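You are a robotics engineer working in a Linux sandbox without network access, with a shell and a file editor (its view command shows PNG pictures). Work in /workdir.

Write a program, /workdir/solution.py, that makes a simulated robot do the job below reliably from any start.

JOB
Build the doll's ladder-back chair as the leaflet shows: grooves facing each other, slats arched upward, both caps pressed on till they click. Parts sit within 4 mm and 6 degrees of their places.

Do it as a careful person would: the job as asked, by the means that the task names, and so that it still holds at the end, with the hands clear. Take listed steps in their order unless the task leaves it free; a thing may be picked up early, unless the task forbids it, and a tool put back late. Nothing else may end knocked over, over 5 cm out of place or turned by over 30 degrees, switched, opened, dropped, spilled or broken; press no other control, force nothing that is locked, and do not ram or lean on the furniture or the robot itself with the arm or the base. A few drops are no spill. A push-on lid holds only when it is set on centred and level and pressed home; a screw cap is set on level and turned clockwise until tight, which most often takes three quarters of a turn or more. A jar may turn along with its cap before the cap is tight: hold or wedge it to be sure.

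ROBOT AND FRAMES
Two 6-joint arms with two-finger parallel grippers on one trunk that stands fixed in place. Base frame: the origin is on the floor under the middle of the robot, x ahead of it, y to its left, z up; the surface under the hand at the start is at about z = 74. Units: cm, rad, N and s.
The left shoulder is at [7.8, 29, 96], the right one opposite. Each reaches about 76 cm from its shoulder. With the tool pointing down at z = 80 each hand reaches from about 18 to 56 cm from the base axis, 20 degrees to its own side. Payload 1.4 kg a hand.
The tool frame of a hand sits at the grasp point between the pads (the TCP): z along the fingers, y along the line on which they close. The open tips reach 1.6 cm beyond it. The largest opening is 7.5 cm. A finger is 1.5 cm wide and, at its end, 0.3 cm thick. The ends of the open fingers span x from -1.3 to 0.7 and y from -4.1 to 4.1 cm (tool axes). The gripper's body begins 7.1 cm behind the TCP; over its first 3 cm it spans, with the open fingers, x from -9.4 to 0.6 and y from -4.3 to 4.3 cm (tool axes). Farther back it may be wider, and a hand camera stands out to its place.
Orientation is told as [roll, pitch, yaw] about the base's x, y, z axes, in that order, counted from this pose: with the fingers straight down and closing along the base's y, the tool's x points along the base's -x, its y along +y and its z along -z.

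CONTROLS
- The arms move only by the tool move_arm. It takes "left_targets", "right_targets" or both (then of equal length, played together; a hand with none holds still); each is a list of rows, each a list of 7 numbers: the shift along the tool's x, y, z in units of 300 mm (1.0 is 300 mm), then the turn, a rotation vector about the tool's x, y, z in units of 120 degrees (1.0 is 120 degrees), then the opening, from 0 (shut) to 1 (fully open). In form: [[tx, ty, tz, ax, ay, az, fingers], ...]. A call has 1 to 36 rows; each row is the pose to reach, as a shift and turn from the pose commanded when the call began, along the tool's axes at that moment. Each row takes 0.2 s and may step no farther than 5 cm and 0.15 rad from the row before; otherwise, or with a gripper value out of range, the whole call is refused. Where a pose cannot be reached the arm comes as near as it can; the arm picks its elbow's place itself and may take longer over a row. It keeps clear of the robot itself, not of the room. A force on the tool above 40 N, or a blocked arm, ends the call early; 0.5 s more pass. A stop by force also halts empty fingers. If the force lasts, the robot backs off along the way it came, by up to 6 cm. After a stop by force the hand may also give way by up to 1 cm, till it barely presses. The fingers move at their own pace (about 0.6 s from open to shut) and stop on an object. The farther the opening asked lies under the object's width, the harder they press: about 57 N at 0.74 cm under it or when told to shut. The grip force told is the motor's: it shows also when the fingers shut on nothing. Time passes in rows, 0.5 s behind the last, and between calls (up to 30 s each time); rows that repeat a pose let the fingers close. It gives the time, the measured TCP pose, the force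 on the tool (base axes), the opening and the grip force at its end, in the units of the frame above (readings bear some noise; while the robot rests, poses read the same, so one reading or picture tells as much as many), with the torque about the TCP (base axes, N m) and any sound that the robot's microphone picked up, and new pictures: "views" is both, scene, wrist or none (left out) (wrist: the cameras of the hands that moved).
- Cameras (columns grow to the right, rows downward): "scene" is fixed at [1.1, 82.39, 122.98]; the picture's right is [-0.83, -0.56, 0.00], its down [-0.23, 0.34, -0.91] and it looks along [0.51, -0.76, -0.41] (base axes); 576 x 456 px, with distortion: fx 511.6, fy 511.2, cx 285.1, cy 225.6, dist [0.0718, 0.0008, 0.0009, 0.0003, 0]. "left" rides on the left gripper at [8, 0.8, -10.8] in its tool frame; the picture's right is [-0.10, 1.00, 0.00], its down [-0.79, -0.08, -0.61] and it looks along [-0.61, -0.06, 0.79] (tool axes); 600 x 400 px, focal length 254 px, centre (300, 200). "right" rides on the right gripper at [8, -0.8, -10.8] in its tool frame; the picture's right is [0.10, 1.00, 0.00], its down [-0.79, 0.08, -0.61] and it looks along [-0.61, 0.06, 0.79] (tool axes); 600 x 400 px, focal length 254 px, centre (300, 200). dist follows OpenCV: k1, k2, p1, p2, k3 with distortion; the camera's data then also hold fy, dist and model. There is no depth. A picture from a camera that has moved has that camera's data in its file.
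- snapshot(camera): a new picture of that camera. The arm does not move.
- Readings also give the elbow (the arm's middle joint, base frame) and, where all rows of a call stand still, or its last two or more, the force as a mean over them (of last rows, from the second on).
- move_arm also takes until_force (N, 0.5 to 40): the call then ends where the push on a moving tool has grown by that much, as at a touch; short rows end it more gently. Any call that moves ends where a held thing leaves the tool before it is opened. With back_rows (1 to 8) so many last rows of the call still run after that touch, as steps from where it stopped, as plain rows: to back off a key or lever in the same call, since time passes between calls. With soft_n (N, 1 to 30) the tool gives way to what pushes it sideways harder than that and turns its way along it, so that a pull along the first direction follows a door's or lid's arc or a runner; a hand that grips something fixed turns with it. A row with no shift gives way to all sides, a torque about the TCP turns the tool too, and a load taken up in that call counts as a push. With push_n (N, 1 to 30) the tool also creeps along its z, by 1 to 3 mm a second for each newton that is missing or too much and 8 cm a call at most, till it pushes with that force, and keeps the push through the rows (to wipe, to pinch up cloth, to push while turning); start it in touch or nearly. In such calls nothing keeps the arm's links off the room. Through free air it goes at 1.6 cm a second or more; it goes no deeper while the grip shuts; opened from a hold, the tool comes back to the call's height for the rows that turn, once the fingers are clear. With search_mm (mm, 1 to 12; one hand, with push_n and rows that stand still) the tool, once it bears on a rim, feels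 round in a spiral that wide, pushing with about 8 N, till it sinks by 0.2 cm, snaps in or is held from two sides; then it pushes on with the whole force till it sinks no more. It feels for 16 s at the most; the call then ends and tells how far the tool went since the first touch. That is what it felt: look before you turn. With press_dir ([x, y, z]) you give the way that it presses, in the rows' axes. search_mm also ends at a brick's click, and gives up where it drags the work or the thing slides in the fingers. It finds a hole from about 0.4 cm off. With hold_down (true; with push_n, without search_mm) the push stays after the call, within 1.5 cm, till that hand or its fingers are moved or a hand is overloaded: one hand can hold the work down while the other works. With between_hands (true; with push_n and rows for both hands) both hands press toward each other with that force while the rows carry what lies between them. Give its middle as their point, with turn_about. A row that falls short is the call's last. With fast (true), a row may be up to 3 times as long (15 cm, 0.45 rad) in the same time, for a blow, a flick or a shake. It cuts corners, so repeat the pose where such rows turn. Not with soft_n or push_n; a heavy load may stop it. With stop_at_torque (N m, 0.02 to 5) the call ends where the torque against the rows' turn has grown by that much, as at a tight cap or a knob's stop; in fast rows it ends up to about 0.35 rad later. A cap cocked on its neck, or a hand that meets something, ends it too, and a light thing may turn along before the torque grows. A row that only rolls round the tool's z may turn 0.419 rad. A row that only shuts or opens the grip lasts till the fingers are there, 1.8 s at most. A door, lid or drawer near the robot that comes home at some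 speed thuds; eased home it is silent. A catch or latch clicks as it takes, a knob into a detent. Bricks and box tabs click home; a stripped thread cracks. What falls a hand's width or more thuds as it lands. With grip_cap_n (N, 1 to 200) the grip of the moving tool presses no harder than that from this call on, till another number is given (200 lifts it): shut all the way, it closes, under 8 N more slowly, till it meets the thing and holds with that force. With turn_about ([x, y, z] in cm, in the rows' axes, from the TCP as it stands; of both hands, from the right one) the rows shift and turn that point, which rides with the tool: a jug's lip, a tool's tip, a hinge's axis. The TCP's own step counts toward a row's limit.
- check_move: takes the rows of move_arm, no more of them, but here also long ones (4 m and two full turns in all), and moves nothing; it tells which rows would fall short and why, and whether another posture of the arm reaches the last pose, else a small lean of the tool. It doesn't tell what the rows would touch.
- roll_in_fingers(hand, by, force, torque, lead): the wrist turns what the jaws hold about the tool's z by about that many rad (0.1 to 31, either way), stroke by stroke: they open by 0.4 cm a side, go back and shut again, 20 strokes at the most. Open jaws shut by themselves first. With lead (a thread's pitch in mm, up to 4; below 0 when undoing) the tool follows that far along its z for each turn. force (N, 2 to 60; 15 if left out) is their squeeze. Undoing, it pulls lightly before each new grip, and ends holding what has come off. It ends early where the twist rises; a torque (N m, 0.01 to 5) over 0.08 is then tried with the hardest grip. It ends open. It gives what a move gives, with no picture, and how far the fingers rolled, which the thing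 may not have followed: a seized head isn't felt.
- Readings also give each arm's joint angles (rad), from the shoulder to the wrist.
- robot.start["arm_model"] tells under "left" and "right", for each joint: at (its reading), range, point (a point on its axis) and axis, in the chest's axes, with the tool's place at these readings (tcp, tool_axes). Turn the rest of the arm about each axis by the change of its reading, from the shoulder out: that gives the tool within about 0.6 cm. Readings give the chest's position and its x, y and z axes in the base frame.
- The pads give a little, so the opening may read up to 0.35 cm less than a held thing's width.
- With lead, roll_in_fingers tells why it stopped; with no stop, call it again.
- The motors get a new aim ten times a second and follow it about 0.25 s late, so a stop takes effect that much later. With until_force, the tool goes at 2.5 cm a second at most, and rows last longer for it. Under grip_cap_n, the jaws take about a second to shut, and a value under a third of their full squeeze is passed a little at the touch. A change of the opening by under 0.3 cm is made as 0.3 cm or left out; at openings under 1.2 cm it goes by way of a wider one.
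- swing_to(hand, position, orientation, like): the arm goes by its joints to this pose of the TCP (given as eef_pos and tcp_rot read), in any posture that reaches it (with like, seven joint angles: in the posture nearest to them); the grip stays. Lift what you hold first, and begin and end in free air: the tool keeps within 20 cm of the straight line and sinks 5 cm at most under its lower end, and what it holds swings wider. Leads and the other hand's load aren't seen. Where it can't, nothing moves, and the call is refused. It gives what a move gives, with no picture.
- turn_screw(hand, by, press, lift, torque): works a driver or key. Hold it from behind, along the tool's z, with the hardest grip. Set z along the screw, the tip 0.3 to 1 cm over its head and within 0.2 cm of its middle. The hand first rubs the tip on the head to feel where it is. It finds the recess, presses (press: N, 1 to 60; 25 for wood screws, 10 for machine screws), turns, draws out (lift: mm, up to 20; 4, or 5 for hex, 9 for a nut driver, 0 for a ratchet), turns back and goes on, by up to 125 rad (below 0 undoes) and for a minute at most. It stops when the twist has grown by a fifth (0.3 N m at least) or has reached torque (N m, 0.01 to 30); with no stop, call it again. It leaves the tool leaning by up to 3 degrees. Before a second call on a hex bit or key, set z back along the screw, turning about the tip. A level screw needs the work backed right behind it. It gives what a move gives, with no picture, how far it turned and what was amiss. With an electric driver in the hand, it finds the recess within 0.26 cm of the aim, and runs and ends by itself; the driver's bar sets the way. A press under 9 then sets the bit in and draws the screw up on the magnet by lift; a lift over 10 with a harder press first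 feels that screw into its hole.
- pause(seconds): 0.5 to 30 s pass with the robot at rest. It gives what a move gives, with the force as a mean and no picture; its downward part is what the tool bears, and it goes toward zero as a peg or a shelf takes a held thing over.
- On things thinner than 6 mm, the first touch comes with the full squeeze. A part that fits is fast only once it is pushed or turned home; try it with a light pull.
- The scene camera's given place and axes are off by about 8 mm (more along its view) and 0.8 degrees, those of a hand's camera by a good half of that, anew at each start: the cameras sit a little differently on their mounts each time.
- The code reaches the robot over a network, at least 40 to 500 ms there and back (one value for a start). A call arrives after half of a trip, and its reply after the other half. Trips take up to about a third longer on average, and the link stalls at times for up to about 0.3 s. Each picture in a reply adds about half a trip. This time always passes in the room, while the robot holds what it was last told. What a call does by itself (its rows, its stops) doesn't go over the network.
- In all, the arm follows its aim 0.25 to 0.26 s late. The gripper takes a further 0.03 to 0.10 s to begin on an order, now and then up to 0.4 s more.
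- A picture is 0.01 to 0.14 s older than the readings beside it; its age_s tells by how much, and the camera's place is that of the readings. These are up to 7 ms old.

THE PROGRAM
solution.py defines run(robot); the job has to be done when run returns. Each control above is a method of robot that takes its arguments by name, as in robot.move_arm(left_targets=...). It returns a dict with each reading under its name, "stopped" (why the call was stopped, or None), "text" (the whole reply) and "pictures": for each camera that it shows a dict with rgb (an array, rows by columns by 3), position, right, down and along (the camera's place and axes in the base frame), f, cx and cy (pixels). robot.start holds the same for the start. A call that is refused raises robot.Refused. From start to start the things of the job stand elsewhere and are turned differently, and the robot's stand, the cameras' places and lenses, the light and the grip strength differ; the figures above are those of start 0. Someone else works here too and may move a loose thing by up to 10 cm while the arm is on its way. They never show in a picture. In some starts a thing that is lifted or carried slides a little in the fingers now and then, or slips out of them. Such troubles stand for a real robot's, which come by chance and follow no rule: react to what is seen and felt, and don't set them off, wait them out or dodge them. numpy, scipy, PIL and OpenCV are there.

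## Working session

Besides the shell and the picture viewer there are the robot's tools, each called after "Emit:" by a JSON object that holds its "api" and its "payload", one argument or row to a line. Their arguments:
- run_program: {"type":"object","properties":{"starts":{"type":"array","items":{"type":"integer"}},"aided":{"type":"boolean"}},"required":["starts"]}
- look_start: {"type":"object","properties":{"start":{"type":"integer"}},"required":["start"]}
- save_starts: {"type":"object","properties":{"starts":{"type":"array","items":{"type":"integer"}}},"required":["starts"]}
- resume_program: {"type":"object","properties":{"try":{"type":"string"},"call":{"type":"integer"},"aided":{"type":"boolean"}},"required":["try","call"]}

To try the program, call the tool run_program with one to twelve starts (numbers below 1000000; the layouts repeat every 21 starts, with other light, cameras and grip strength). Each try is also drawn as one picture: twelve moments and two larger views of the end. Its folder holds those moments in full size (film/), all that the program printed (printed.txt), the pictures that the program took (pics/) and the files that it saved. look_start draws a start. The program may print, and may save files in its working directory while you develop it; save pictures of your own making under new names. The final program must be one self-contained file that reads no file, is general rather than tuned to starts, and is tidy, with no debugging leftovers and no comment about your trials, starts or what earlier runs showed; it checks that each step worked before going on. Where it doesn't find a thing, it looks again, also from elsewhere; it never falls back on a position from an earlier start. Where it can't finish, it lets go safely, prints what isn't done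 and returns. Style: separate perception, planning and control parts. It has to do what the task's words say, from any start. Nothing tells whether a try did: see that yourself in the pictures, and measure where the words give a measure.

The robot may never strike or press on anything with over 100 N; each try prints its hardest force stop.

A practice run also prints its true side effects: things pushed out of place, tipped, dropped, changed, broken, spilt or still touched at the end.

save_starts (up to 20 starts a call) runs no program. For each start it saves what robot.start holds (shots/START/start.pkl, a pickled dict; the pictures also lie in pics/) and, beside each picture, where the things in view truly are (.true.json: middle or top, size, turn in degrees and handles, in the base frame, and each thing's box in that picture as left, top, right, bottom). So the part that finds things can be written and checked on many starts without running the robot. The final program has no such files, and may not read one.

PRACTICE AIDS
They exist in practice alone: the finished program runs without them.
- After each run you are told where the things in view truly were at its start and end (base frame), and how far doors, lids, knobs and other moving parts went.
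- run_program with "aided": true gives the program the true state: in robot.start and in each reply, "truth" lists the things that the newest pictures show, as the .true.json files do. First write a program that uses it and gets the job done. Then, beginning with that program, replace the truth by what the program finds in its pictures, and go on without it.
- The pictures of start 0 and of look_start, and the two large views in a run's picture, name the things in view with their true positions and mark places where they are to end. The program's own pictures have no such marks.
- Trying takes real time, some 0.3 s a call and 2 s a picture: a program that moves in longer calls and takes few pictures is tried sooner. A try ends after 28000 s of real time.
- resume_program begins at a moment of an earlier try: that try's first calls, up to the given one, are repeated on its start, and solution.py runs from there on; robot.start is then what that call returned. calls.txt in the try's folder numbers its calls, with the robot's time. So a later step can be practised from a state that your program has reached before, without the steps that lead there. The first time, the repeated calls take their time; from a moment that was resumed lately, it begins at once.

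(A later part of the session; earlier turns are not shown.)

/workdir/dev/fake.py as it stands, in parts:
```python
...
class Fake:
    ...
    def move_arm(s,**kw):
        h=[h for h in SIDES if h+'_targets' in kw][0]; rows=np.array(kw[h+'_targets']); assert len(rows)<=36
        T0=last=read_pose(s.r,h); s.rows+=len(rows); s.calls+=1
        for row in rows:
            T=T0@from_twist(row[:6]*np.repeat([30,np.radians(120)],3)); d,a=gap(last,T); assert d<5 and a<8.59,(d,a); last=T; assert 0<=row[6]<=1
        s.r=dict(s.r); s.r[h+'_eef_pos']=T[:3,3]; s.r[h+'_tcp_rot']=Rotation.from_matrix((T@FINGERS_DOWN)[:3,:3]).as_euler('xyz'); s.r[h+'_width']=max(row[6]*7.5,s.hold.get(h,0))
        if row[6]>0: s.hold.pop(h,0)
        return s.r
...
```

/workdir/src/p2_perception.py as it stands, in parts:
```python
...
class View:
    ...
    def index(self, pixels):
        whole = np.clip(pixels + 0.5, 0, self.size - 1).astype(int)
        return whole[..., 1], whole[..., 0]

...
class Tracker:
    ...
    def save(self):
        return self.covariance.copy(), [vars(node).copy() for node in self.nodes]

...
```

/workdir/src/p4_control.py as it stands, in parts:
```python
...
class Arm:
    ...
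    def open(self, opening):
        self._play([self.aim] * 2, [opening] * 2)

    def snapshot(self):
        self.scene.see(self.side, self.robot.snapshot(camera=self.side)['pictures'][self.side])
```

```bash
cd /workdir; cat src/p4_control.py src/p5_handling.py
```

```text
# =============================================================================
# Control
# =============================================================================

class Arm:
    """Drives one soft-jointed arm. Goals are true poses of the tool, as the scene estimates them."""

    WIDEST = 7.5
    MOST_LEAD = 0.03
    RUN_UP = np.array([0.018, 0.028, 0.02, 0.025, 0.022, 0.025])

    def __init__(self, robot, side, planner):
        self.robot, self.side, self.planner = robot, side, planner
        self.scene, self.model = planner.scene, planner.arms[side]
        self.hand = self.scene.hands[side]
        self.reply = robot.start
        self.aim = self.hand.read.T         # the commanded pose
        self.opening = self.WIDEST          # the commanded opening
        self.adrift = False                 # whether the commanded pose is only a guess
        self.clicked = False                # whether something was heard to click home
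        self.lead = np.zeros(6)             # how far the joints' aims lie ahead of where they come to rest

    @property
    def tcp(self):
        return self.hand.tcp.world

    @property
    def load(self):
        return next((thing for thing in self.scene.things if thing.parent is self.hand.tcp), None)

    @property
    def hold(self):
        return Grasp(inverse(self.load.T), self.hand.width, self.hand.width, 0.0)

    @property
    def empty(self):
        return self.hand.width < 0.15

    @property
    def force(self):
        return np.array(self.reply[self.side + '_contact_force'])

    def aside(self, goal, up):
        """How far the tool is from the line on which it is to come down on a goal."""
        return np.linalg.norm(np.cross(goal[:3, 3] - self.tcp[:3, 3], up))

    def _play(self, aims, openings=None):
        """Runs through commanded poses, one each 0.2 s unless a step is too long for that."""
        rows, last = [], self.aim
        for aim, opening in zip(aims, [self.opening] * len(aims) if openings is None else openings):
            distance, angle = gap(last, aim)
            count = int(max(distance / 4.5, angle / 8)) + 1
            rows += [(between(last, aim, (k + 1) / count), opening) for k in range(count)]
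            last = aim
        while rows:
            batch = list(itertools.takewhile(lambda row: gap(self.aim, row[0])[1] < 115, rows[:36]))
            rows = rows[len(batch):]
            units = np.repeat([30, np.radians(120)], 3)
            targets = [np.r_[to_twist(inverse(self.aim) @ aim) / units, opening / self.WIDEST].tolist()
                       for aim, opening in batch]
            self._call(self.robot.move_arm, **{self.side + '_targets': targets})
            self.aim, self.opening = batch[-1]
            self._check()

    def _call(self, control, **arguments):
        try:
            self.reply = control(**arguments)
        except self.robot.Refused as refusal:
            raise Trouble(f'the robot refused a move ({refusal})') from refusal
        self.scene.follow(self.reply, self.side)
        self.clicked |= bool(re.search(r'heard:.*(snap|click)', self.reply['text']))

    def _check(self):
        """Raises a trouble if the last call ended early or the load is gone."""
        fault = self.reply['stopped'] or ''
        if fault:
            self.aim, self.adrift = self.hand.read.T, True
        elif 'out of reach' in self.reply['text']:
            fault = f'the {self.side} hand has fallen short'
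            self.aim, self.adrift = self.model.tcp(self._joints_for(self.tcp)), True
        if self.load and (self.empty or 'left the tool' in fault):
            fault = f'the {self.load.kind} has slipped out'
            self.scene.forget(self.load)
        if fault:
            raise Trouble(fault)

    def anchor(self):
        """Makes the commanded pose certain again, by a swing to it. The hand has to be in free air."""
        if self.adrift:
            angles = Rotation.from_matrix((self.aim @ FINGERS_DOWN)[:3, :3]).as_euler('xyz')
            posture = [float(angle) for angle in self.reply[self.side + '_joint angles']]
            self._call(self.robot.swing_to, hand=self.side, position=self.aim[:3, 3].tolist(),
                       orientation=angles.tolist(), like=posture)
            self.adrift = False
            self._check()

    def _joints_for(self, tcp):
        return self.hand.joints_at(tcp) + self.lead

    def _aims(self, joints):
        return [self.model.tcp(np.clip(q, self.model.low + 0.015, self.model.high - 0.015)) for q in joints]

    def follow(self, poses, opening=None):
        """Runs through poses. The fingers go to a new opening as soon as they have room for that."""
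        poses = poses + poses[-1:]
        change = len(poses)
        if opening not in (None, self.opening):
            change = min(self.planner.first_room(self.side, poses, opening) + 1, len(poses) - 1)
        openings = [self.opening] * change + [opening] * (len(poses) - change)
        self._play(self._aims([self._joints_for(T) for T in poses]), openings)

    def travel(self, goal, opening=None):
        """Goes to a goal on a path that is clear, by way of the hand's resting place if need be."""
        way = self.planner.path(self.side, goal, opening)
        if not way and (detour := self.planner.path(self.side, self.planner.lookout(self.side))):
            self.follow(detour)
            way = self.planner.path(self.side, goal, opening)
        if not way:
            raise Trouble(f'the {self.side} hand has no free way')
        self.follow(way, opening)

    def glide(self, goal, step=0.5):
        """Goes straight to a goal."""
        start, end = self.model.joints(self.aim), self._joints_for(goal)
        distance, angle = gap(self.aim, self.model.tcp(end))
        shares = np.linspace(0, 1, int(max(distance, angle / 3) / step) + 2)[1:]
        line = [self.model.joints(between(self.model.tcp(start), self.model.tcp(end), share)) for share in shares]
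        self._play(self._aims(line + [end]))

    def settle(self, goal, trust=1.0, up=Z):
        """Comes down on a goal with every joint from the same side as ever, so that friction and play repeat.

        What the joints then still trail by is learnt, as far as `trust` says.
        """
        if self.aside(goal, up) > 5:
            raise Trouble(f'the {self.side} hand is not where it should be')
        end = self._joints_for(goal)
        above = self._joints_for(shift(*up) @ goal) - end
        sense = np.where(above > (-0.006, -0.001, -0.001, -0.001, np.inf, -0.006), 1, -1)
        run_up = sense * np.maximum(np.abs(above), self.RUN_UP)
        top = self.model.tcp(end + run_up)
        way_up = [between(self.aim, top, share) for share in np.linspace(0, 1, int(gap(self.aim, top)[0]) + 2)[1:]]
        way_down = [end + share * run_up for share in (1, 0.7, 0.4, 0.2, 0.07, 0, 0)]
        self._play(self._aims([self.model.joints(T) for T in way_up] + way_down))
        trail = self.model.joints(self.aim) - self.model.joints(self.hand.read.T)
        self.lead += trust * (np.clip(trail, -self.MOST_LEAD, self.MOST_LEAD) - self.lead)

    def press(self, point, goal, *forces):
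        """Bears down, with each force in turn, on what the tool at about the pose `goal` touches at a point."""
        if (np.array(gap(self.tcp, goal)) > (2.5, 8)).any():
            raise Trouble(f'the {self.side} hand is not where it should be')
        joints, unloaded = [self.model.joints(self.aim)], self._joints_for(goal)
        for force in forces:
            end = unloaded + self.model.give(unloaded, -force * Z, point)
            joints += [*np.linspace(joints[-1], end, int(np.abs(end - joints[-1]).max() / 0.012) + 2)[1:], end, end]
        self._play(self._aims(joints[1:]))

    def grip(self, width):
        """Shuts the fingers, slowly till they are about to touch. Unless they stop at this width, they open again."""
        before, holds = self.opening, False
        openings = list(np.arange(width + 0.1, before - 0.3, 0.5)[::-1]) + [0.0] * 2
        try:
            self._play([self.aim] * len(openings), openings)
            DBG('grip', self.hand.width, self.force)
            holds = abs(self.hand.width - width) < 0.35 and not self.empty
        finally:
            if not holds:
                self.open(before)
        return holds

    def open(self, opening):
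        self._play([self.aim] * 2, [opening] * 2)

    def snapshot(self):
        self.scene.see(self.side, self.robot.snapshot(camera=self.side)['pictures'][self.side])


class Handler:
    """What the two arms can do together: look for things, take them, pass them on and put them in."""

    def __init__(self, robot):
        self.scene = Scene(robot.start)
        self.planner = Planner(self.scene)
        self.arms = {side: Arm(robot, side, self.planner) for side in SIDES}
        self.frame = self.scene.frame

    def other(self, arm):
        return self.arms[other_side(arm.side)]

    # ---- Looking

    def look(self, arms=None, things=None):
        """Takes pictures and updates the scene. Returns the things that are not where they were thought to be."""
        for arm in arms or self.arms.values():
            if arm.side not in self.scene.views:
                arm.snapshot()
        astray = self.scene.track(things or self.scene.known())
        if astray: DBG('astray', [t.kind for t in astray], *self.scene.report)  #DEV
        return astray

    def observe(self, arm, touched=0.0):
        """Looks at the part in a hand and at the chair with both cameras; a touch may have shifted them."""
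        scene = self.scene
        scene.loosen(self.frame, touched * spread(0, 0, 0.04, 0.6, 0.6))
        scene.loosen(arm.hand.tcp, touched * loose(0.1, 0.5))
        for thing in [self.frame, arm.load] + scene.fitted(scene.posts):
            scene.jolt(thing, touched)
        return self.look(things=scene.family(self.frame) + [arm.load]) & {self.frame, arm.load}

    def verify(self, arm, touched=0.0):
        for thing in self.observe(arm, touched):
            raise Trouble(f'the {thing.kind} is not where it was')

    def gauge(self, arm):
        arm.snapshot()
        self.scene.gauge(arm.load)

    def search(self, wanted, goals, least):
        """Takes each hand to a goal and looks from there for the wanted things. Tells whether all are known then."""
        scene = self.scene
        for arm in self.arms.values():
            self.reach(arm, goals(arm), 0.0)
        for thing in self.look() & set(wanted + scene.setting):
            if not thing.held:
                scene.forget(thing)
        for thing in wanted:
            if not thing.known and thing.parent is None and (scene.boards[0].known or thing is scene.boards[0]):
                demand = min(least, scene.SURE_MATCH) if thing in scene.setting + [self.frame] else least
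                if not scene.find(thing, 14, scene.CLEAR_MATCH):
                    scene.find(thing, np.inf, demand)
                DBG('find', thing.kind, thing.known, thing.centre, heading(thing.world[:3, 0]), tilt(thing.world))
        return all(thing.known for thing in wanted)

    def survey(self, wanted):
        """Looks over the table, from more places and with less demand if need be, till the wanted things are found."""
        planner = self.planner

        def close_by(arm):
            missed = next(thing for thing in wanted if not thing.known)
            if arm.load or not self.frame.known or missed.centre[2] < TABLE_Z:
                return planner.lookout(arm.side)
            goal = planner.viewpoint(arm.side, np.r_[missed.centre[:2], TABLE_Z + 1.5] + circle(4, 0, 6), 55)
            return raised(goal, max(0, TABLE_Z + 9 + missed.shape.radius - goal[2, 3]))

        lookouts = [lambda arm, k=k: planner.lookout(arm.side, k) for k in range(len(planner.LOOKOUTS))]
        for least, goals in itertools.product((0.57, 0.48), lookouts[:1] + [close_by] + lookouts[1:]):
            if self.search(wanted, goals, least):
                return

    def watch(self, worker, points, elevation):
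        """Brings the idle hand's camera to where it sees the points from the side."""
        arm = self.other(worker)
        across = heading(np.mean(points, 0) - worker.hand.camera.position)
        arm.travel(self.planner.viewpoint(arm.side, points, elevation, across), 0.0)

    # ---- Taking and putting down

    def cramped(self, arm):
        return self.planner.clearance(arm.side, arm.tcp, self.planner.obstacles(arm.side, False), loaded=True) < 3.0

    def lift_clear(self, arm):
        for _ in range(4):
            if self.cramped(arm):
                arm.glide(raised(arm.tcp, 4), 1.0)

    def rest(self, arm, lookout=0):
        goal = self.planner.lookout(arm.side, lookout)
        if gap(arm.tcp, goal)[0] > 4:
            arm.travel(goal)

    def reach(self, arm, goal, opening=None):
        """Takes a hand to a goal; the other one steps back first if it is in the way."""
        planner = self.planner
        for lookout in (0, 1):
            rooms = [planner.clearance(arm.side, T, planner.obstacles(arm.side, both), opening, True)
                     for T in (goal, between(arm.tcp, goal, 0.5)) for both in (True, False)]
            if all(shared >= min(alone, planner.ROOM_TO_PASS) for shared, alone in (rooms[:2], rooms[2:])):
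                if way := planner.path(arm.side, goal, opening):
                    return arm.follow(way, opening)
            self.rest(self.other(arm), lookout)
        return arm.travel(goal, opening)

    def approach(self, arm, part, grasp, lengthwise=False):
        """Steers a hand by sight to just short of a grasp, from above or along its fingers.

        Tells whether it got there; it doesn't where the part is found to lie so that a new plan is needed.
        """
        scene, T = self.scene, grasp.lean @ grasp.T
        up = -(part.world @ T)[:3, 2] if lengthwise else Z

        def short_by(distance):
            return shift(*distance * up) @ part.world @ T

        rise = 4.5 if lengthwise else part.vertices[:, 2].max() + 3.2 - short_by(0)[2, 3]
        if part.held:
            arm.travel(short_by(rise + 1), grasp.opening)
        else:
            self.reach(arm, short_by(rise + 1), grasp.opening)
            scene.jolt(part.lineage[-1])
        arm.settle(short_by(rise), up=up)
        for attempt in range(5):
            if part in self.look([arm]) or (attempt == 0 and scene.lies_otherwise(part)):
                if part.held or not scene.find(part, 12, scene.SURE_MATCH + 0.04):
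                    scene.distrust(part)
                    raise Trouble(f'the {part.kind} is not where it was')
                DBG('found otherwise', part.kind, part.centre, tilt(part.world))
                return False
            miss = np.abs(to_twist(inverse(short_by(0.4)) @ arm.tcp)[:3])
            DBG('approach', part.kind, tw(inverse(short_by(0.4)) @ arm.tcp), *scene.report)
            out_of_reach = self.planner.slack(arm.side, short_by(0)) < -0.05
            if out_of_reach or (arm.aside(short_by(0), up) > 2.5 and not lengthwise):
                DBG('replan', float(self.planner.slack(arm.side, short_by(0))), float(arm.aside(short_by(0), up)))
                return False
            if (miss < (0.22, 0.12, 0.22)).all():
                break
            arm.settle(short_by(0.4), 0.7, up)
        return miss.max() < 0.9

    def pick(self, arm, part, grasp, lift=0.0):
        """Takes a part from where it rests, or out of the other hand. It is left there if a new plan is needed."""
        scene = self.scene
        if not self.approach(arm, part, grasp, part.held):
            if part.held:
                raise Trouble(f'the {arm.side} hand does not get at the {part.kind}')
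            self.lift_clear(arm)
            return
        goal = part.world @ grasp.lean @ grasp.T
        tip = apply(goal, 1.6 * Z)
        arm.glide(raised(goal, -0.25 * (tip[2] < scene.ground(tip) + 0.25)), 0.2)
        off = to_twist(inverse(goal) @ arm.tcp) * (1, 0, 1, 0, 1, 0)
        if not arm.grip(grasp.width):
            scene.distrust(part)
            raise Trouble(f'the fingers did not close on the {part.kind}')
        scene.hold(part, arm.hand, inverse(grasp.T @ from_twist(off)))
        if lift:
            arm.glide(raised(arm.tcp, lift + 1.3))

    def change_hold(self, giver, targets):
        """Passes a part to the other hand, or lays it down handily, toward a hold that gets it to a target."""
        part, taker = giver.load, self.other(giver)
        self.gauge(giver)
        plan = self.planner.relay(part, [(giver.side, giver.hold)], targets)
        if plan is None:
            self.lay_down(giver, targets)
            return
        meeting, grasp = plan[1]
        DBG('hand over', giver.side, meeting[:3, 3], self.planner.arms[giver.side].joints(meeting), tw(grasp.T))
        self.rest(taker)
        self.reach(giver, meeting)
        self.gauge(giver)
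        taker.travel(part.world @ grasp.T @ shift(z=-5.5), grasp.opening)
        try:
            self.pick(taker, part, grasp)
            giver.open(giver.hand.width + 1.0)
        finally:
            idle = giver if taker.load else taker
            idle.glide(idle.tcp @ shift(z=-5), 1.0)
        self.rest(giver)

    def place_chair(self, part):
        """Sets the chair where both arms can work on it, and out of the way of a part that is wanted."""
        scene, planner = self.scene, self.planner
        farthest, most_askew = (7, 20) if scene.fitted(scene.posts) else (4, 12)
        for _ in range(6):
            stands = self.frame.world
            askew = gap(stands, planner.stance(stands[:3, 3]))[1] > most_askew
            near = np.linalg.norm(stands[:3, 3] - planner.BEST_SITE) < farthest
            if near and not askew:
                if part.held or scene.fitted([part]) or planner.picks(part, all_grasps_for(part.kind)):
                    return
            goal = planner.site(part)
            if gap(stands, goal)[0] < 1.5 and not askew:
                return
            self.shove(self.frame, grasps_for('frame'), goal)
        raise Trouble('the chair does not come to stand where it should')

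    def take(self, part, places, lift):
        """Gets a part into a hand that can bring it to one of some places. Gives the arm and the place's number."""
        planner = self.planner
        for _ in range(7):
            self.place_chair(part)
            targets = [self.frame.world @ place for place in places]
            arm = next((arm for arm in self.arms.values() if arm.load is part), None)
            if arm:
                number = planner.best_place(arm.side, arm.hold, targets, 0.5)[1]
                if number is not None and (held_from_above(part) or part.kind == 'cap'):
                    return arm, number
                self.change_hold(arm, targets)
            elif choice := planner.first_hold(part, targets):
                DBG(part.kind, choice[0], tw(choice[1].T), tilt(choice[1].lean))
                self.pick(self.arms[choice[0]], part, choice[1], lift)
            else:
                self.scene.distrust(part)
                raise Trouble(f'no hand can take the {part.kind} as it lies')
        raise Trouble(f'no hand gets a good hold of the {part.kind}')

    def let_go(self, arm, parent, T, doubt, room=2.0):
        part = arm.load
        self.scene.put(part, parent, T, doubt)
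        arm.open(min(arm.hand.width + room, arm.WIDEST))

    def set_down(self, arm, place):
        """Lowers the thing in a hand to a place just under it, lets go and looks whether it stays there."""
        thing, goal = arm.load, place @ inverse(arm.load.T)
        arm.settle(raised(goal, 0.8))
        arm.glide(raised(goal, -0.1), 0.25)
        self.let_go(arm, None, level_with(place, thing.world), spread())
        self.scene.jolt(thing, 1.5)
        arm.glide(raised(arm.tcp, 4), 1.0)
        if thing in self.look([arm]):
            raise Trouble(f'the {thing.kind} is not where it was put')

    def shove(self, thing, grasps, goal):
        """Carries a thing low over the table to a goal's spot, and turns it toward the goal."""
        side, grasp, angle = self.planner.shove(thing, grasps, goal)
        DBG('shove', side, grasp.T[:3, 3], angle, goal[:2, 3])
        arm, rest = self.arms[side], thing.world
        self.pick(arm, thing, grasp, 1.0)
        if not thing.held:
            return
        self.rest(self.other(arm))
        count = int(max(gap(rest, goal)[0] / 1.2, abs(angle) / 5)) + 2
        way = [slide(level_with(rest, thing.world), goal[:3, 3], angle, share) for share in np.linspace(0, 1, count)]
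        arm.follow([raised(T, 1.8) @ inverse(thing.T) for T in way])
        self.set_down(arm, way[-1])

    def lay_down(self, arm, targets=()):
        """Leaves the part in a hand on a free bit of the table."""
        place = self.planner.resting_place(arm.side, arm.load, targets)
        DBG('lay down', arm.side, place[:3, 3])
        self.reach(arm, raised(place @ arm.hold.T, 3))
        self.set_down(arm, place)

    # ---- Putting in

    def offer(self, arm, mating, elevation):
        """Carries a part to above its opening, high enough even if it slides, and sets the other hand to watch."""
        self.rest(self.other(arm))
        for height in (2.5 + self.scene.overhang(mating.part), 3.5):
            self.gauge(arm)
            self.reach(arm, mating.tool(z=height))
        self.watch(arm, apply(mating.opening, corners((-0.5, 0.5), (-0.5, 0.5), (0.1, 1.5))), elevation)
        arm.settle(mating.tool(z=2.4))
        self.scene.jolt(mating.part, 3)
        self.scene.jolt(self.frame)
        self.look()
        DBG('offer', mating.offset, tw(mating.part.T), *self.scene.report)
        self.verify(arm)
        arm.settle(mating.tool(z=1.0), 0.6)
        self.verify(arm, 0.3)
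        DBG('offer', mating.offset, *self.scene.report)

    def engage(self, arm, matings, wiggle=0.0, leeway=0.45):
        """Lowers a part till each of its points in turn has entered its opening; tries anew where one lands on a rim.

        With a `wiggle` it feels about by so much on the way down, and twists to and fro where it catches in the mouth.
        A point that is more than `leeway` off has gone past its opening.
        """
        stood, aside = self.frame.world, np.zeros(2)
        for attempt in range(16):
            arm.settle(matings[0].tool(z=0.45), 0.35)
            self.verify(arm, 1.0 if attempt else 0.3)
            DBG('hover', matings[0].offset, tw(inverse(matings[0].tool()) @ arm.tcp)[3:], min(self.scene.report, key=lambda r: r[3:]))
            if gap(stood, self.frame.world)[0] > 2 or tilt(self.frame.world) > 4:
                raise Trouble('the chair has shifted')
            if np.abs(matings[0].offset[:2]).max() > 0.22:
                continue
            for mating, depth in zip(matings, (0.5 + 0.6 * wiggle, 0.7)):
                heights = np.arange(0.3, -depth, -0.035 if wiggle else -0.2)
                phases = np.outer(np.arange(len(heights)), (1.1, 1.45)) + self.scene.random.uniform(0, 2 * np.pi, 2)
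                sway = aside + wiggle * np.sin(phases)
                arm.follow([mating.tool(x, y, z) for (x, y), z in zip(sway, heights)] + [mating.tool(*aside, -depth)])
                self.verify(arm, 1.0)
                if wiggle and mating.offset[2] > -0.2 and np.abs(mating.offset[:2]).max() < 0.1:
                    DBG('shallow', mating.offset, arm.force)
                    twists = [turn(Z, 3.5 * np.sin(phase)) for phase in np.linspace(0, 6 * np.pi, 25)]
                    arm.follow([about(mating.opening[:3, 3], twist) @ mating.tool(z=-2 * depth) for twist in twists])
                    self.verify(arm, 1.0)
                DBG('DOWN', mating.offset, arm.force, min(self.scene.report, key=lambda r: r[3:]))
                if mating.offset[2] > -0.2 or np.abs(mating.offset[:2]).max() > leeway:
                    aside = np.clip(aside - 0.6 * mating.offset[:2], -wiggle, wiggle)
                    break
            else:
                return
        raise Trouble(f'the {arm.load.kind} does not go in')
```

```bash
cd /workdir; ls runs | tail -30; sed -n 320,360p runs/025_start117/calls.txt | cut -c1-260
```

```text
021_start56
021_start57
022_start50
023_start58
023_start59
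023_start60
023_start61
023_start62
023_start63
023_start64
023_start65
023_start66
023_start68
023_start71
023_start75
024_start71
025_start112
025_start113
025_start114
025_start115
025_start116
025_start117
025_start118
025_start119
025_start120
025_start121
025_start122
025_start123
026_start114
027_start117
320 759.1 s move_arm
321 760.5 s move_arm
322 762.2 s move_arm
323 762.6 s snapshot
324 763.3 s snapshot
325 770.1 s move_arm
326 777.9 s move_arm
327 778.4 s snapshot
328 779.0 s snapshot
329 787.6 s move_arm
330 791.3 s move_arm
331 793.9 s move_arm
332 794.4 s snapshot
333 799.1 s move_arm
334 799.6 s snapshot
335 802.3 s move_arm
336 804.7 s move_arm
337 806.5 s move_arm
338 807.0 s snapshot
339 807.7 s snapshot
340 811.3 s move_arm
341 811.8 s snapshot
342 812.5 s snapshot
343 818.0 s move_arm
344 818.5 s snapshot
345 819.2 s snapshot
346 825.2 s move_arm
347 825.7 s snapshot
348 826.4 s snapshot
349 831.1 s move_arm
350 831.6 s snapshot
351 832.3 s snapshot
352 837.3 s move_arm
353 838.9 s move_arm
354 841.0 s move_arm
355 841.5 s snapshot
356 842.2 s snapshot
357 852.3 s move_arm
358 854.8 s move_arm
359 855.4 s snapshot
360 861.7 s move_arm
```

```bash
cd /workdir; grep -n -i "cap\|BALL_Z\|PIN_TOP\|ON_PIN" src/p1_models.py src/p2b_scene.py src/p3b_planner.py; cat solution.py | head -40; cat runs/027_start117/printed.txt | head -40; ls runs/025_start117; cat runs/025_start117/printed.txt
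```

```text
src/p1_models.py:12:POST_HALF, TENON, GROOVE_FOOT, POST_TOP, PIN_TOP = 0.735, 1.81, 3.8, 14.8, 15.7
src/p1_models.py:14:BALL_RADIUS, BALL_Z, COLLAR_RADIUS = 0.94, 1.55, 0.84
src/p1_models.py:19:# Where the parts belong: posts, slats and pad in the frame, a cap on its post.
src/p1_models.py:24:ON_PIN = shift(z=POST_TOP)
src/p1_models.py:110:class CapShape(Shape):
src/p1_models.py:117:        self.solid(ball * BALL_RADIUS + BALL_Z * Z)
src/p1_models.py:120:        toward = eye - BALL_Z * Z
src/p1_models.py:124:        ball = BALL_RADIUS * circle(np.sqrt(1 - sine ** 2), sine, 40) @ axes + BALL_Z * Z
src/p1_models.py:168:    shape.solid(np.vstack([circle(0.25, z, 8) for z in (POST_TOP, PIN_TOP)]))
src/p2b_scene.py:30:    rests = [axis @ turn(X, flip) @ shift(z=-PIN_TOP / 2) @ roll for flip in (0, 180) for roll in turned(90)]
src/p2b_scene.py:51:    if kind == 'cap':
src/p2b_scene.py:69:        post, slat, cap = post_shape(), slat_shape(), CapShape()
src/p2b_scene.py:74:        self.caps = [self._new('cap', cap) for _ in range(2)]
src/p2b_scene.py:141:        elif part.kind == 'cap':
src/p2b_scene.py:142:            places = self.vacant(part, [(post, T) for post in self.fitted(self.posts) for T in turned(20, ON_PIN)])
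src/p2b_scene.py:154:        return np.linalg.norm(apply(T, centre) - centre), tilt(T) if part.kind == 'cap' else gap(T, np.eye(4))[1]
src/p2b_scene.py:183:        places = dict(self.places(part)).items() if part.kind == 'cap' else self.places(part)
src/p2b_scene.py:289:    def _pale(self, cap):
src/p2b_scene.py:290:        """Whether most of a cap is hardly redder than the table in the views, as a shadow with its outline is."""
src/p2b_scene.py:291:        points, pale = apply(cap.world, (cap.shape.skin + cap.shape.centre) / 2), [False]
src/p2b_scene.py:292:        others = [node for node in self.blockers() if node is not cap and node is not cap.parent]
src/p2b_scene.py:294:            (pixels, shown), (table, table_shown) = view.project(points), view.project(self._spots(cap, 2, np.inf))
src/p2b_scene.py:317:            match -= 0.2 * (thing.kind == 'cap' and self._pale(thing))
src/p2b_scene.py:318:            if match > 0.3: DBG('   try', thing.kind, score, match, thing.centre, tilt(thing.world), thing.kind == 'cap' and self._pale(thing))  #DEV
src/p3b_planner.py:29:    if kind == 'cap':
src/p3b_planner.py:30:        return [Grasp(tool_pose(BALL_Z * Z, yaw, pitch) @ shift(x=0.15, z=-0.6), 1.85, 4.0, abs(pitch - 25) / 20)
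src/p3b_planner.py:38:    if kind == 'cap':
src/p3b_planner.py:39:        return [Grasp(tool_pose(BALL_Z * Z, yaw, pitch) @ shift(x=0.15, z=-out), 1.85, 4.0, cost + abs(pitch) / 30)
src/p3b_planner.py:63:    return all_grasps_for(kind) if kind == 'cap' else grasps_for(kind)
import numpy as np
def run(robot):
    def show(r): print([(t['name'],t['centre'],t.get('tilt'),t['foot_top_z']) for t in r.get('truth',[]) if t['centre'][2]>77 and 'slat' not in t['name']])
    print([l for l in robot.start['text'].split('\n') if l[:5] not in('right','chest')]); show(robot.snapshot(camera='left'))
['time_s: 919.0', 'left_eef_pos: [40.51, -2.04, 97.04]', 'left_tcp_rot: [-0.021, -0.579, -0.889]', 'left_contact_force: [1.1, 0.0, 8.3]', 'left_mean force: [0.79, -0.43, 9.3]', 'left_wrist_torque: [-0.02, 0.0, 0.01]', 'left_width: 1.71', 'left_grasp_force: 49.8', 'left_joint angles: [0.723, 0.412, 0.0, 1.424, 0.737, 1.459, -0.14]', 'left_elbow: [15.4, 21.71, 120.19]', "left joints allow a turn about the tool's z of: [1.92, -2.269]"]
[('doll chair frame', [36.1, 0.1, 78.2], 0, [74.0, 82.5]), ('grooved post', [40.9, -2.8, 88.4], 0, [80.6, 96.3]), ('grooved post', [38.2, 5.2, 88.4], 0, [80.6, 96.3]), ('post cap', [40.8, -2.8, 96.8], 1, [95.6, 98.1]), ('post cap', [38.2, 5.2, 96.9], 0, [95.6, 98.1]), ('leaflet', [73.6, 0.9, 87.3], 0, [74.0, 100.5])]
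calls.txt
film
film.png
pics
printed.txt
solution.py
Setback: the cap has slipped out.
Setback: the cap has yet to be pressed home.
The chair is built.
```

```bash
cd /workdir; cat > solution.py <<'E'
import numpy as np
from scipy.spatial.transform import Rotation as R
def run(robot):
    s=robot.start
    side='left' if s['left_width']<2 and s['left_width']>1 else 'right'
    def show(r): print([(t['centre'],t.get('tilt'),t['foot_top_z']) for t in r.get('truth',[]) if t['name'] in('post cap','grooved post')])
    def st(tag,r): print(tag, r[side+'_eef_pos'], r[side+'_contact_force'], r[side+'_wrist_torque'], r[side+'_width'], [l for l in r['text'].split('\n') if 'heard' in l or 'mean' in l], r['stopped'] if 'stopped' in r else '')
    print(side, s[side+'_tcp_rot']); st('start',s)
    show(robot.snapshot(camera='left'));show(robot.snapshot(camera='right'))
    Rt=R.from_euler('xyz',s[side+'_tcp_rot']).as_matrix()@np.diag([-1,1,-1.])
    def mv(tag,ds,rots=None):
        rots=rots or [(0,0,0)]*len(ds)
        rows=[list(Rt.T@np.array(d,float)/30)+list(Rt.T@np.array(a,float)/120)+[0.0] for d,a in zip(ds,rots)]
        r=robot.move_arm(**{side+'_targets':rows}); st(tag,r); return r
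    ph=np.linspace(0,4*np.pi,25)
    mv('still',[(0,0,0)]*5)
    mv('twist',[(0,0,0)]*25,[(0,0,8*np.sin(p)) for p in ph])
    show(robot.snapshot(camera='left'))
    mv('x',[(0.3*np.sin(p),0,0) for p in ph])
    mv('y',[(0,0.3*np.sin(p),0) for p in ph])
    show(robot.snapshot(camera='left'))
    mv('rx',[(0,0,0)]*25,[(4*np.sin(p),0,0) for p in ph])
    mv('ry',[(0,0,0)]*25,[(0,4*np.sin(p),0) for p in ph])
    show(robot.snapshot(camera='left'));show(robot.snapshot(camera='right'))
E
```

```text
(no output)
```

Emit:
{"api": "resume_program", "payload": {
  "try": "025_start117",
  "call": 349,
  "aided": true
}}

```text
start 117: the program ran to its end; ended at 867 s after 12 calls; force stops 0; side effects: dollchair cap1 is still touched; picture: runs/028_start117/film.png
truly, at the start (base frame, cm): doll chair frame middle [55.2, -1.4, 78.2], turned 25.0 degrees; grooved post middle [52.5, 26.4, 82.6], turned -170.0 degrees; grooved post middle [53.8, -26.0, 82.6], turned 166.0 degrees; arched slat middle [37.8, 35.0, 76.6], turned -80.0 degrees; arched slat middle [44.7, 36.2, 76.6], turned -80.0 degrees; arched slat middle [51.5, 37.4, 76.6], turned -80.0 degrees; seat pad middle [45.9, -32.4, 75.7], turned -2.0 degrees; post cap middle [47.9, 23.4, 76.0], turned -14.0 degrees; post cap middle [49.0, -13.1, 75.2], turned -82.0 degrees; parts board middle [45.5, 31.3, 75.3], turned -80.0 degrees; parts board middle [46.6, -30.5, 75.3], turned -104.0 degrees
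truly, at the end (base frame, cm): doll chair frame middle [36.2, 0.2, 78.3], turned -71.0 degrees; grooved post middle [40.9, -2.6, 88.5], turned 109.0 degrees; grooved post middle [38.1, 5.4, 88.4], turned -70.0 degrees; arched slat middle [39.5, 1.4, 93.5], turned -70.0 degrees; arched slat middle [39.5, 1.4, 89.9], turned -70.0 degrees; arched slat middle [39.6, 1.4, 86.3], turned -71.0 degrees; seat pad middle [45.9, -32.3, 75.7], turned -2.0 degrees; post cap middle [47.3, 23.4, 76.0], turned -14.0 degrees; post cap middle [38.0, 5.5, 96.8], turned 118.0 degrees; parts board middle [46.5, -30.4, 75.3], turned -104.0 degrees; parts board middle [44.9, 31.3, 75.3], turned -80.0 degrees; leaflet middle [73.6, 0.9, 87.3], turned -90.0 degrees
left [0.009, -0.389, -0.211]
start [37.5, 5.98, 96.6] [0.9, 0.0, 23.6] [-0.07, -0.14, 0.0] 1.71 ['left_mean force: [0.81, -0.66, 24.7]', 'right_mean force: [0.22, -0.07, -0.12]'] None
[([40.9, -2.7, 88.5], 0, [80.6, 96.3]), ([38.2, 5.3, 88.4], 0, [80.6, 96.3]), ([47.3, 23.4, 76.0], 0, [74.8, 77.2]), ([38.1, 5.3, 96.8], 0, [95.6, 98.1])]
[([40.9, -2.7, 88.5], 0, [80.6, 96.3]), ([38.2, 5.3, 88.4], 0, [80.6, 96.3]), ([47.3, 23.4, 76.0], 0, [74.8, 77.2]), ([38.1, 5.3, 96.8], 0, [95.6, 98.1])]
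still [37.5, 5.99, 96.59] [0.6, -0.4, 24.9] [-0.07, -0.19, 0.01] 1.71 ['left_mean force: [0.65, -0.24, 24.33]', 'right_mean force: [0.72, 0.27, 0.07]'] None
twist [37.55, 6.02, 96.56] [0.4, -0.2, 24.1] [-0.12, -0.18, -0.05] 1.68 [] None
[([40.9, -2.7, 88.5], 0, [80.6, 96.3]), ([38.2, 5.3, 88.4], 0, [80.6, 96.3]), ([47.3, 23.4, 76.0], 0, [74.8, 77.2]), ([38.2, 5.4, 96.8], 0, [95.6, 98.1])]
x [37.49, 6.07, 96.55] [-0.3, 0.2, 23.7] [-0.05, -0.16, 0.02] 1.71 [] None
y [37.49, 6.02, 96.55] [-0.2, 0.4, 24.9] [-0.09, -0.18, 0.02] 1.71 [] None
[([40.9, -2.7, 88.5], 0, [80.6, 96.3]), ([38.2, 5.3, 88.4], 1, [80.6, 96.3]), ([47.3, 23.4, 76.0], 0, [74.8, 77.2]), ([38.1, 5.4, 96.8], 1, [95.6, 98.1])]
rx [37.45, 6.17, 96.53] [0.1, 1.0, 23.8] [-0.08, -0.16, -0.04] 1.68 [] None
ry [37.46, 6.19, 96.52] [-0.4, 0.2, 23.2] [-0.09, -0.17, 0.0] 1.68 [] None
[([40.9, -2.6, 88.5], 0, [80.6, 96.3]), ([38.1, 5.4, 88.4], 1, [80.6, 96.3]), ([47.3, 23.4, 76.0], 0, [74.8, 77.2]), ([38.0, 5.5, 96.8], 1, [95.6, 98.1])]
[([40.9, -2.6, 88.5], 0, [80.6, 96.3]), ([38.1, 5.4, 88.4], 1, [80.6, 96.3]), ([47.3, 23.4, 76.0], 0, [74.8, 77.2]), ([38.0, 5.5, 96.8], 1, [95.6, 98.1])]
```

```bash
cd /workdir; python - <<'E'
s=open('solution.py').read()
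s=s[:s.index("    mv('still'")]
s+='''    for k in range(4):
        r=mv('down',[(0,0,-0.15),(0,0,-0.3),(0,0,-0.3),(0,0,-0.3),(0,0,-0.3)])
        if 'heard' in r['text'] or r[side+'_contact_force'][2]>34: break
    show(robot.snapshot(camera='left'));show(robot.snapshot(camera='right'))
'''
open('solution.py','w').write(s)
E
```

```text
(no output)
```

Emit:
{"api": "resume_program", "payload": {
  "try": "025_start117",
  "call": 349,
  "aided": true
}}

```text
start 117: the program ran to its end; ended at 842 s after 8 calls; force stops 0; side effects: dollchair cap1 is still touched; picture: runs/029_start117/film.png
truly, at the start (base frame, cm): doll chair frame middle [55.2, -1.4, 78.2], turned 25.0 degrees; grooved post middle [52.5, 26.4, 82.6], turned -170.0 degrees; grooved post middle [53.8, -26.0, 82.6], turned 166.0 degrees; arched slat middle [37.8, 35.0, 76.6], turned -80.0 degrees; arched slat middle [44.7, 36.2, 76.6], turned -80.0 degrees; arched slat middle [51.5, 37.4, 76.6], turned -80.0 degrees; seat pad middle [45.9, -32.4, 75.7], turned -2.0 degrees; post cap middle [47.9, 23.4, 76.0], turned -14.0 degrees; post cap middle [49.0, -13.1, 75.2], turned -82.0 degrees; parts board middle [45.5, 31.3, 75.3], turned -80.0 degrees; parts board middle [46.6, -30.5, 75.3], turned -104.0 degrees
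truly, at the end (base frame, cm): doll chair frame middle [36.1, 0.1, 78.3], turned -72.0 degrees; grooved post middle [40.9, -2.7, 88.5], turned 108.0 degrees; grooved post middle [38.3, 5.3, 88.4], turned -71.0 degrees; arched slat middle [39.6, 1.3, 93.5], turned -72.0 degrees; arched slat middle [39.6, 1.3, 89.9], turned -72.0 degrees; arched slat middle [39.6, 1.3, 86.3], turned -72.0 degrees; seat pad middle [45.9, -32.3, 75.7], turned -2.0 degrees; post cap middle [47.3, 23.4, 76.0], turned -14.0 degrees; post cap middle [38.3, 5.3, 96.8], turned 117.0 degrees; parts board middle [46.5, -30.4, 75.3], turned -104.0 degrees; parts board middle [44.9, 31.3, 75.3], turned -80.0 degrees; leaflet middle [73.6, 0.9, 87.3], turned -90.0 degrees
left [0.009, -0.389, -0.211]
start [37.5, 5.98, 96.6] [0.9, 0.0, 23.6] [-0.07, -0.14, 0.0] 1.71 ['left_mean force: [0.81, -0.66, 24.7]', 'right_mean force: [0.22, -0.07, -0.12]'] None
[([40.9, -2.7, 88.5], 0, [80.6, 96.3]), ([38.2, 5.3, 88.4], 0, [80.6, 96.3]), ([47.3, 23.4, 76.0], 0, [74.8, 77.2]), ([38.1, 5.3, 96.8], 0, [95.6, 98.1])]
[([40.9, -2.7, 88.5], 0, [80.6, 96.3]), ([38.2, 5.3, 88.4], 0, [80.6, 96.3]), ([47.3, 23.4, 76.0], 0, [74.8, 77.2]), ([38.1, 5.3, 96.8], 0, [95.6, 98.1])]
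down [37.5, 5.95, 96.56] [-0.7, -0.2, 26.3] [-0.01, -0.1, 0.03] 1.71 ['left_mean force: [0.4, -0.32, 26.13]', 'right_mean force: [0.85, 0.31, 0.06]'] None
down [37.51, 5.96, 96.56] [-0.3, -0.9, 25.9] [-0.04, -0.11, 0.01] 1.71 ['left_mean force: [0.48, -0.17, 26.93]', 'right_mean force: [0.24, 0.19, 0.47]'] None
down [37.51, 5.95, 96.53] [0.4, -0.1, 27.0] [0.02, -0.12, 0.03] 1.68 ['left_mean force: [0.07, -0.11, 27.58]', 'right_mean force: [0.37, -0.12, -0.12]'] None
down [37.59, 5.95, 96.48] [0.4, -0.3, 27.4] [-0.02, -0.12, -0.01] 1.71 ['left_mean force: [-0.19, -0.02, 27.92]', 'right_mean force: [0.45, 0.01, 0.17]'] None
[([40.9, -2.7, 88.5], 0, [80.6, 96.3]), ([38.2, 5.3, 88.4], 0, [80.6, 96.3]), ([47.3, 23.4, 76.0], 0, [74.8, 77.2]), ([38.2, 5.3, 96.8], 0, [95.6, 98.1])]
[([40.9, -2.7, 88.5], 0, [80.6, 96.3]), ([38.3, 5.3, 88.4], 0, [80.6, 96.3]), ([47.3, 23.4, 76.0], 0, [74.8, 77.2]), ([38.2, 5.3, 96.8], 0, [95.6, 98.1])]
```

```bash
cd /workdir; ls runs/029_start117/pics | tail; python - <<'E'
from PIL import Image
import glob
fs=sorted(glob.glob('runs/029_start117/pics/*.png'))[-2:]
print(fs)
ims=[Image.open(f) for f in fs]
W=Image.new('RGB',(1200,1600))
for i,im in enumerate(ims): W.paste(im.resize((1200,800),Image.LANCZOS),(0,800*i))
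W.save('tmp/a.png')
E
```

```text
396_left.json
396_left.png
397_right.json
397_right.png
402_left.json
402_left.png
403_right.json
403_right.png
['runs/029_start117/pics/402_left.png', 'runs/029_start117/pics/403_right.png']
```

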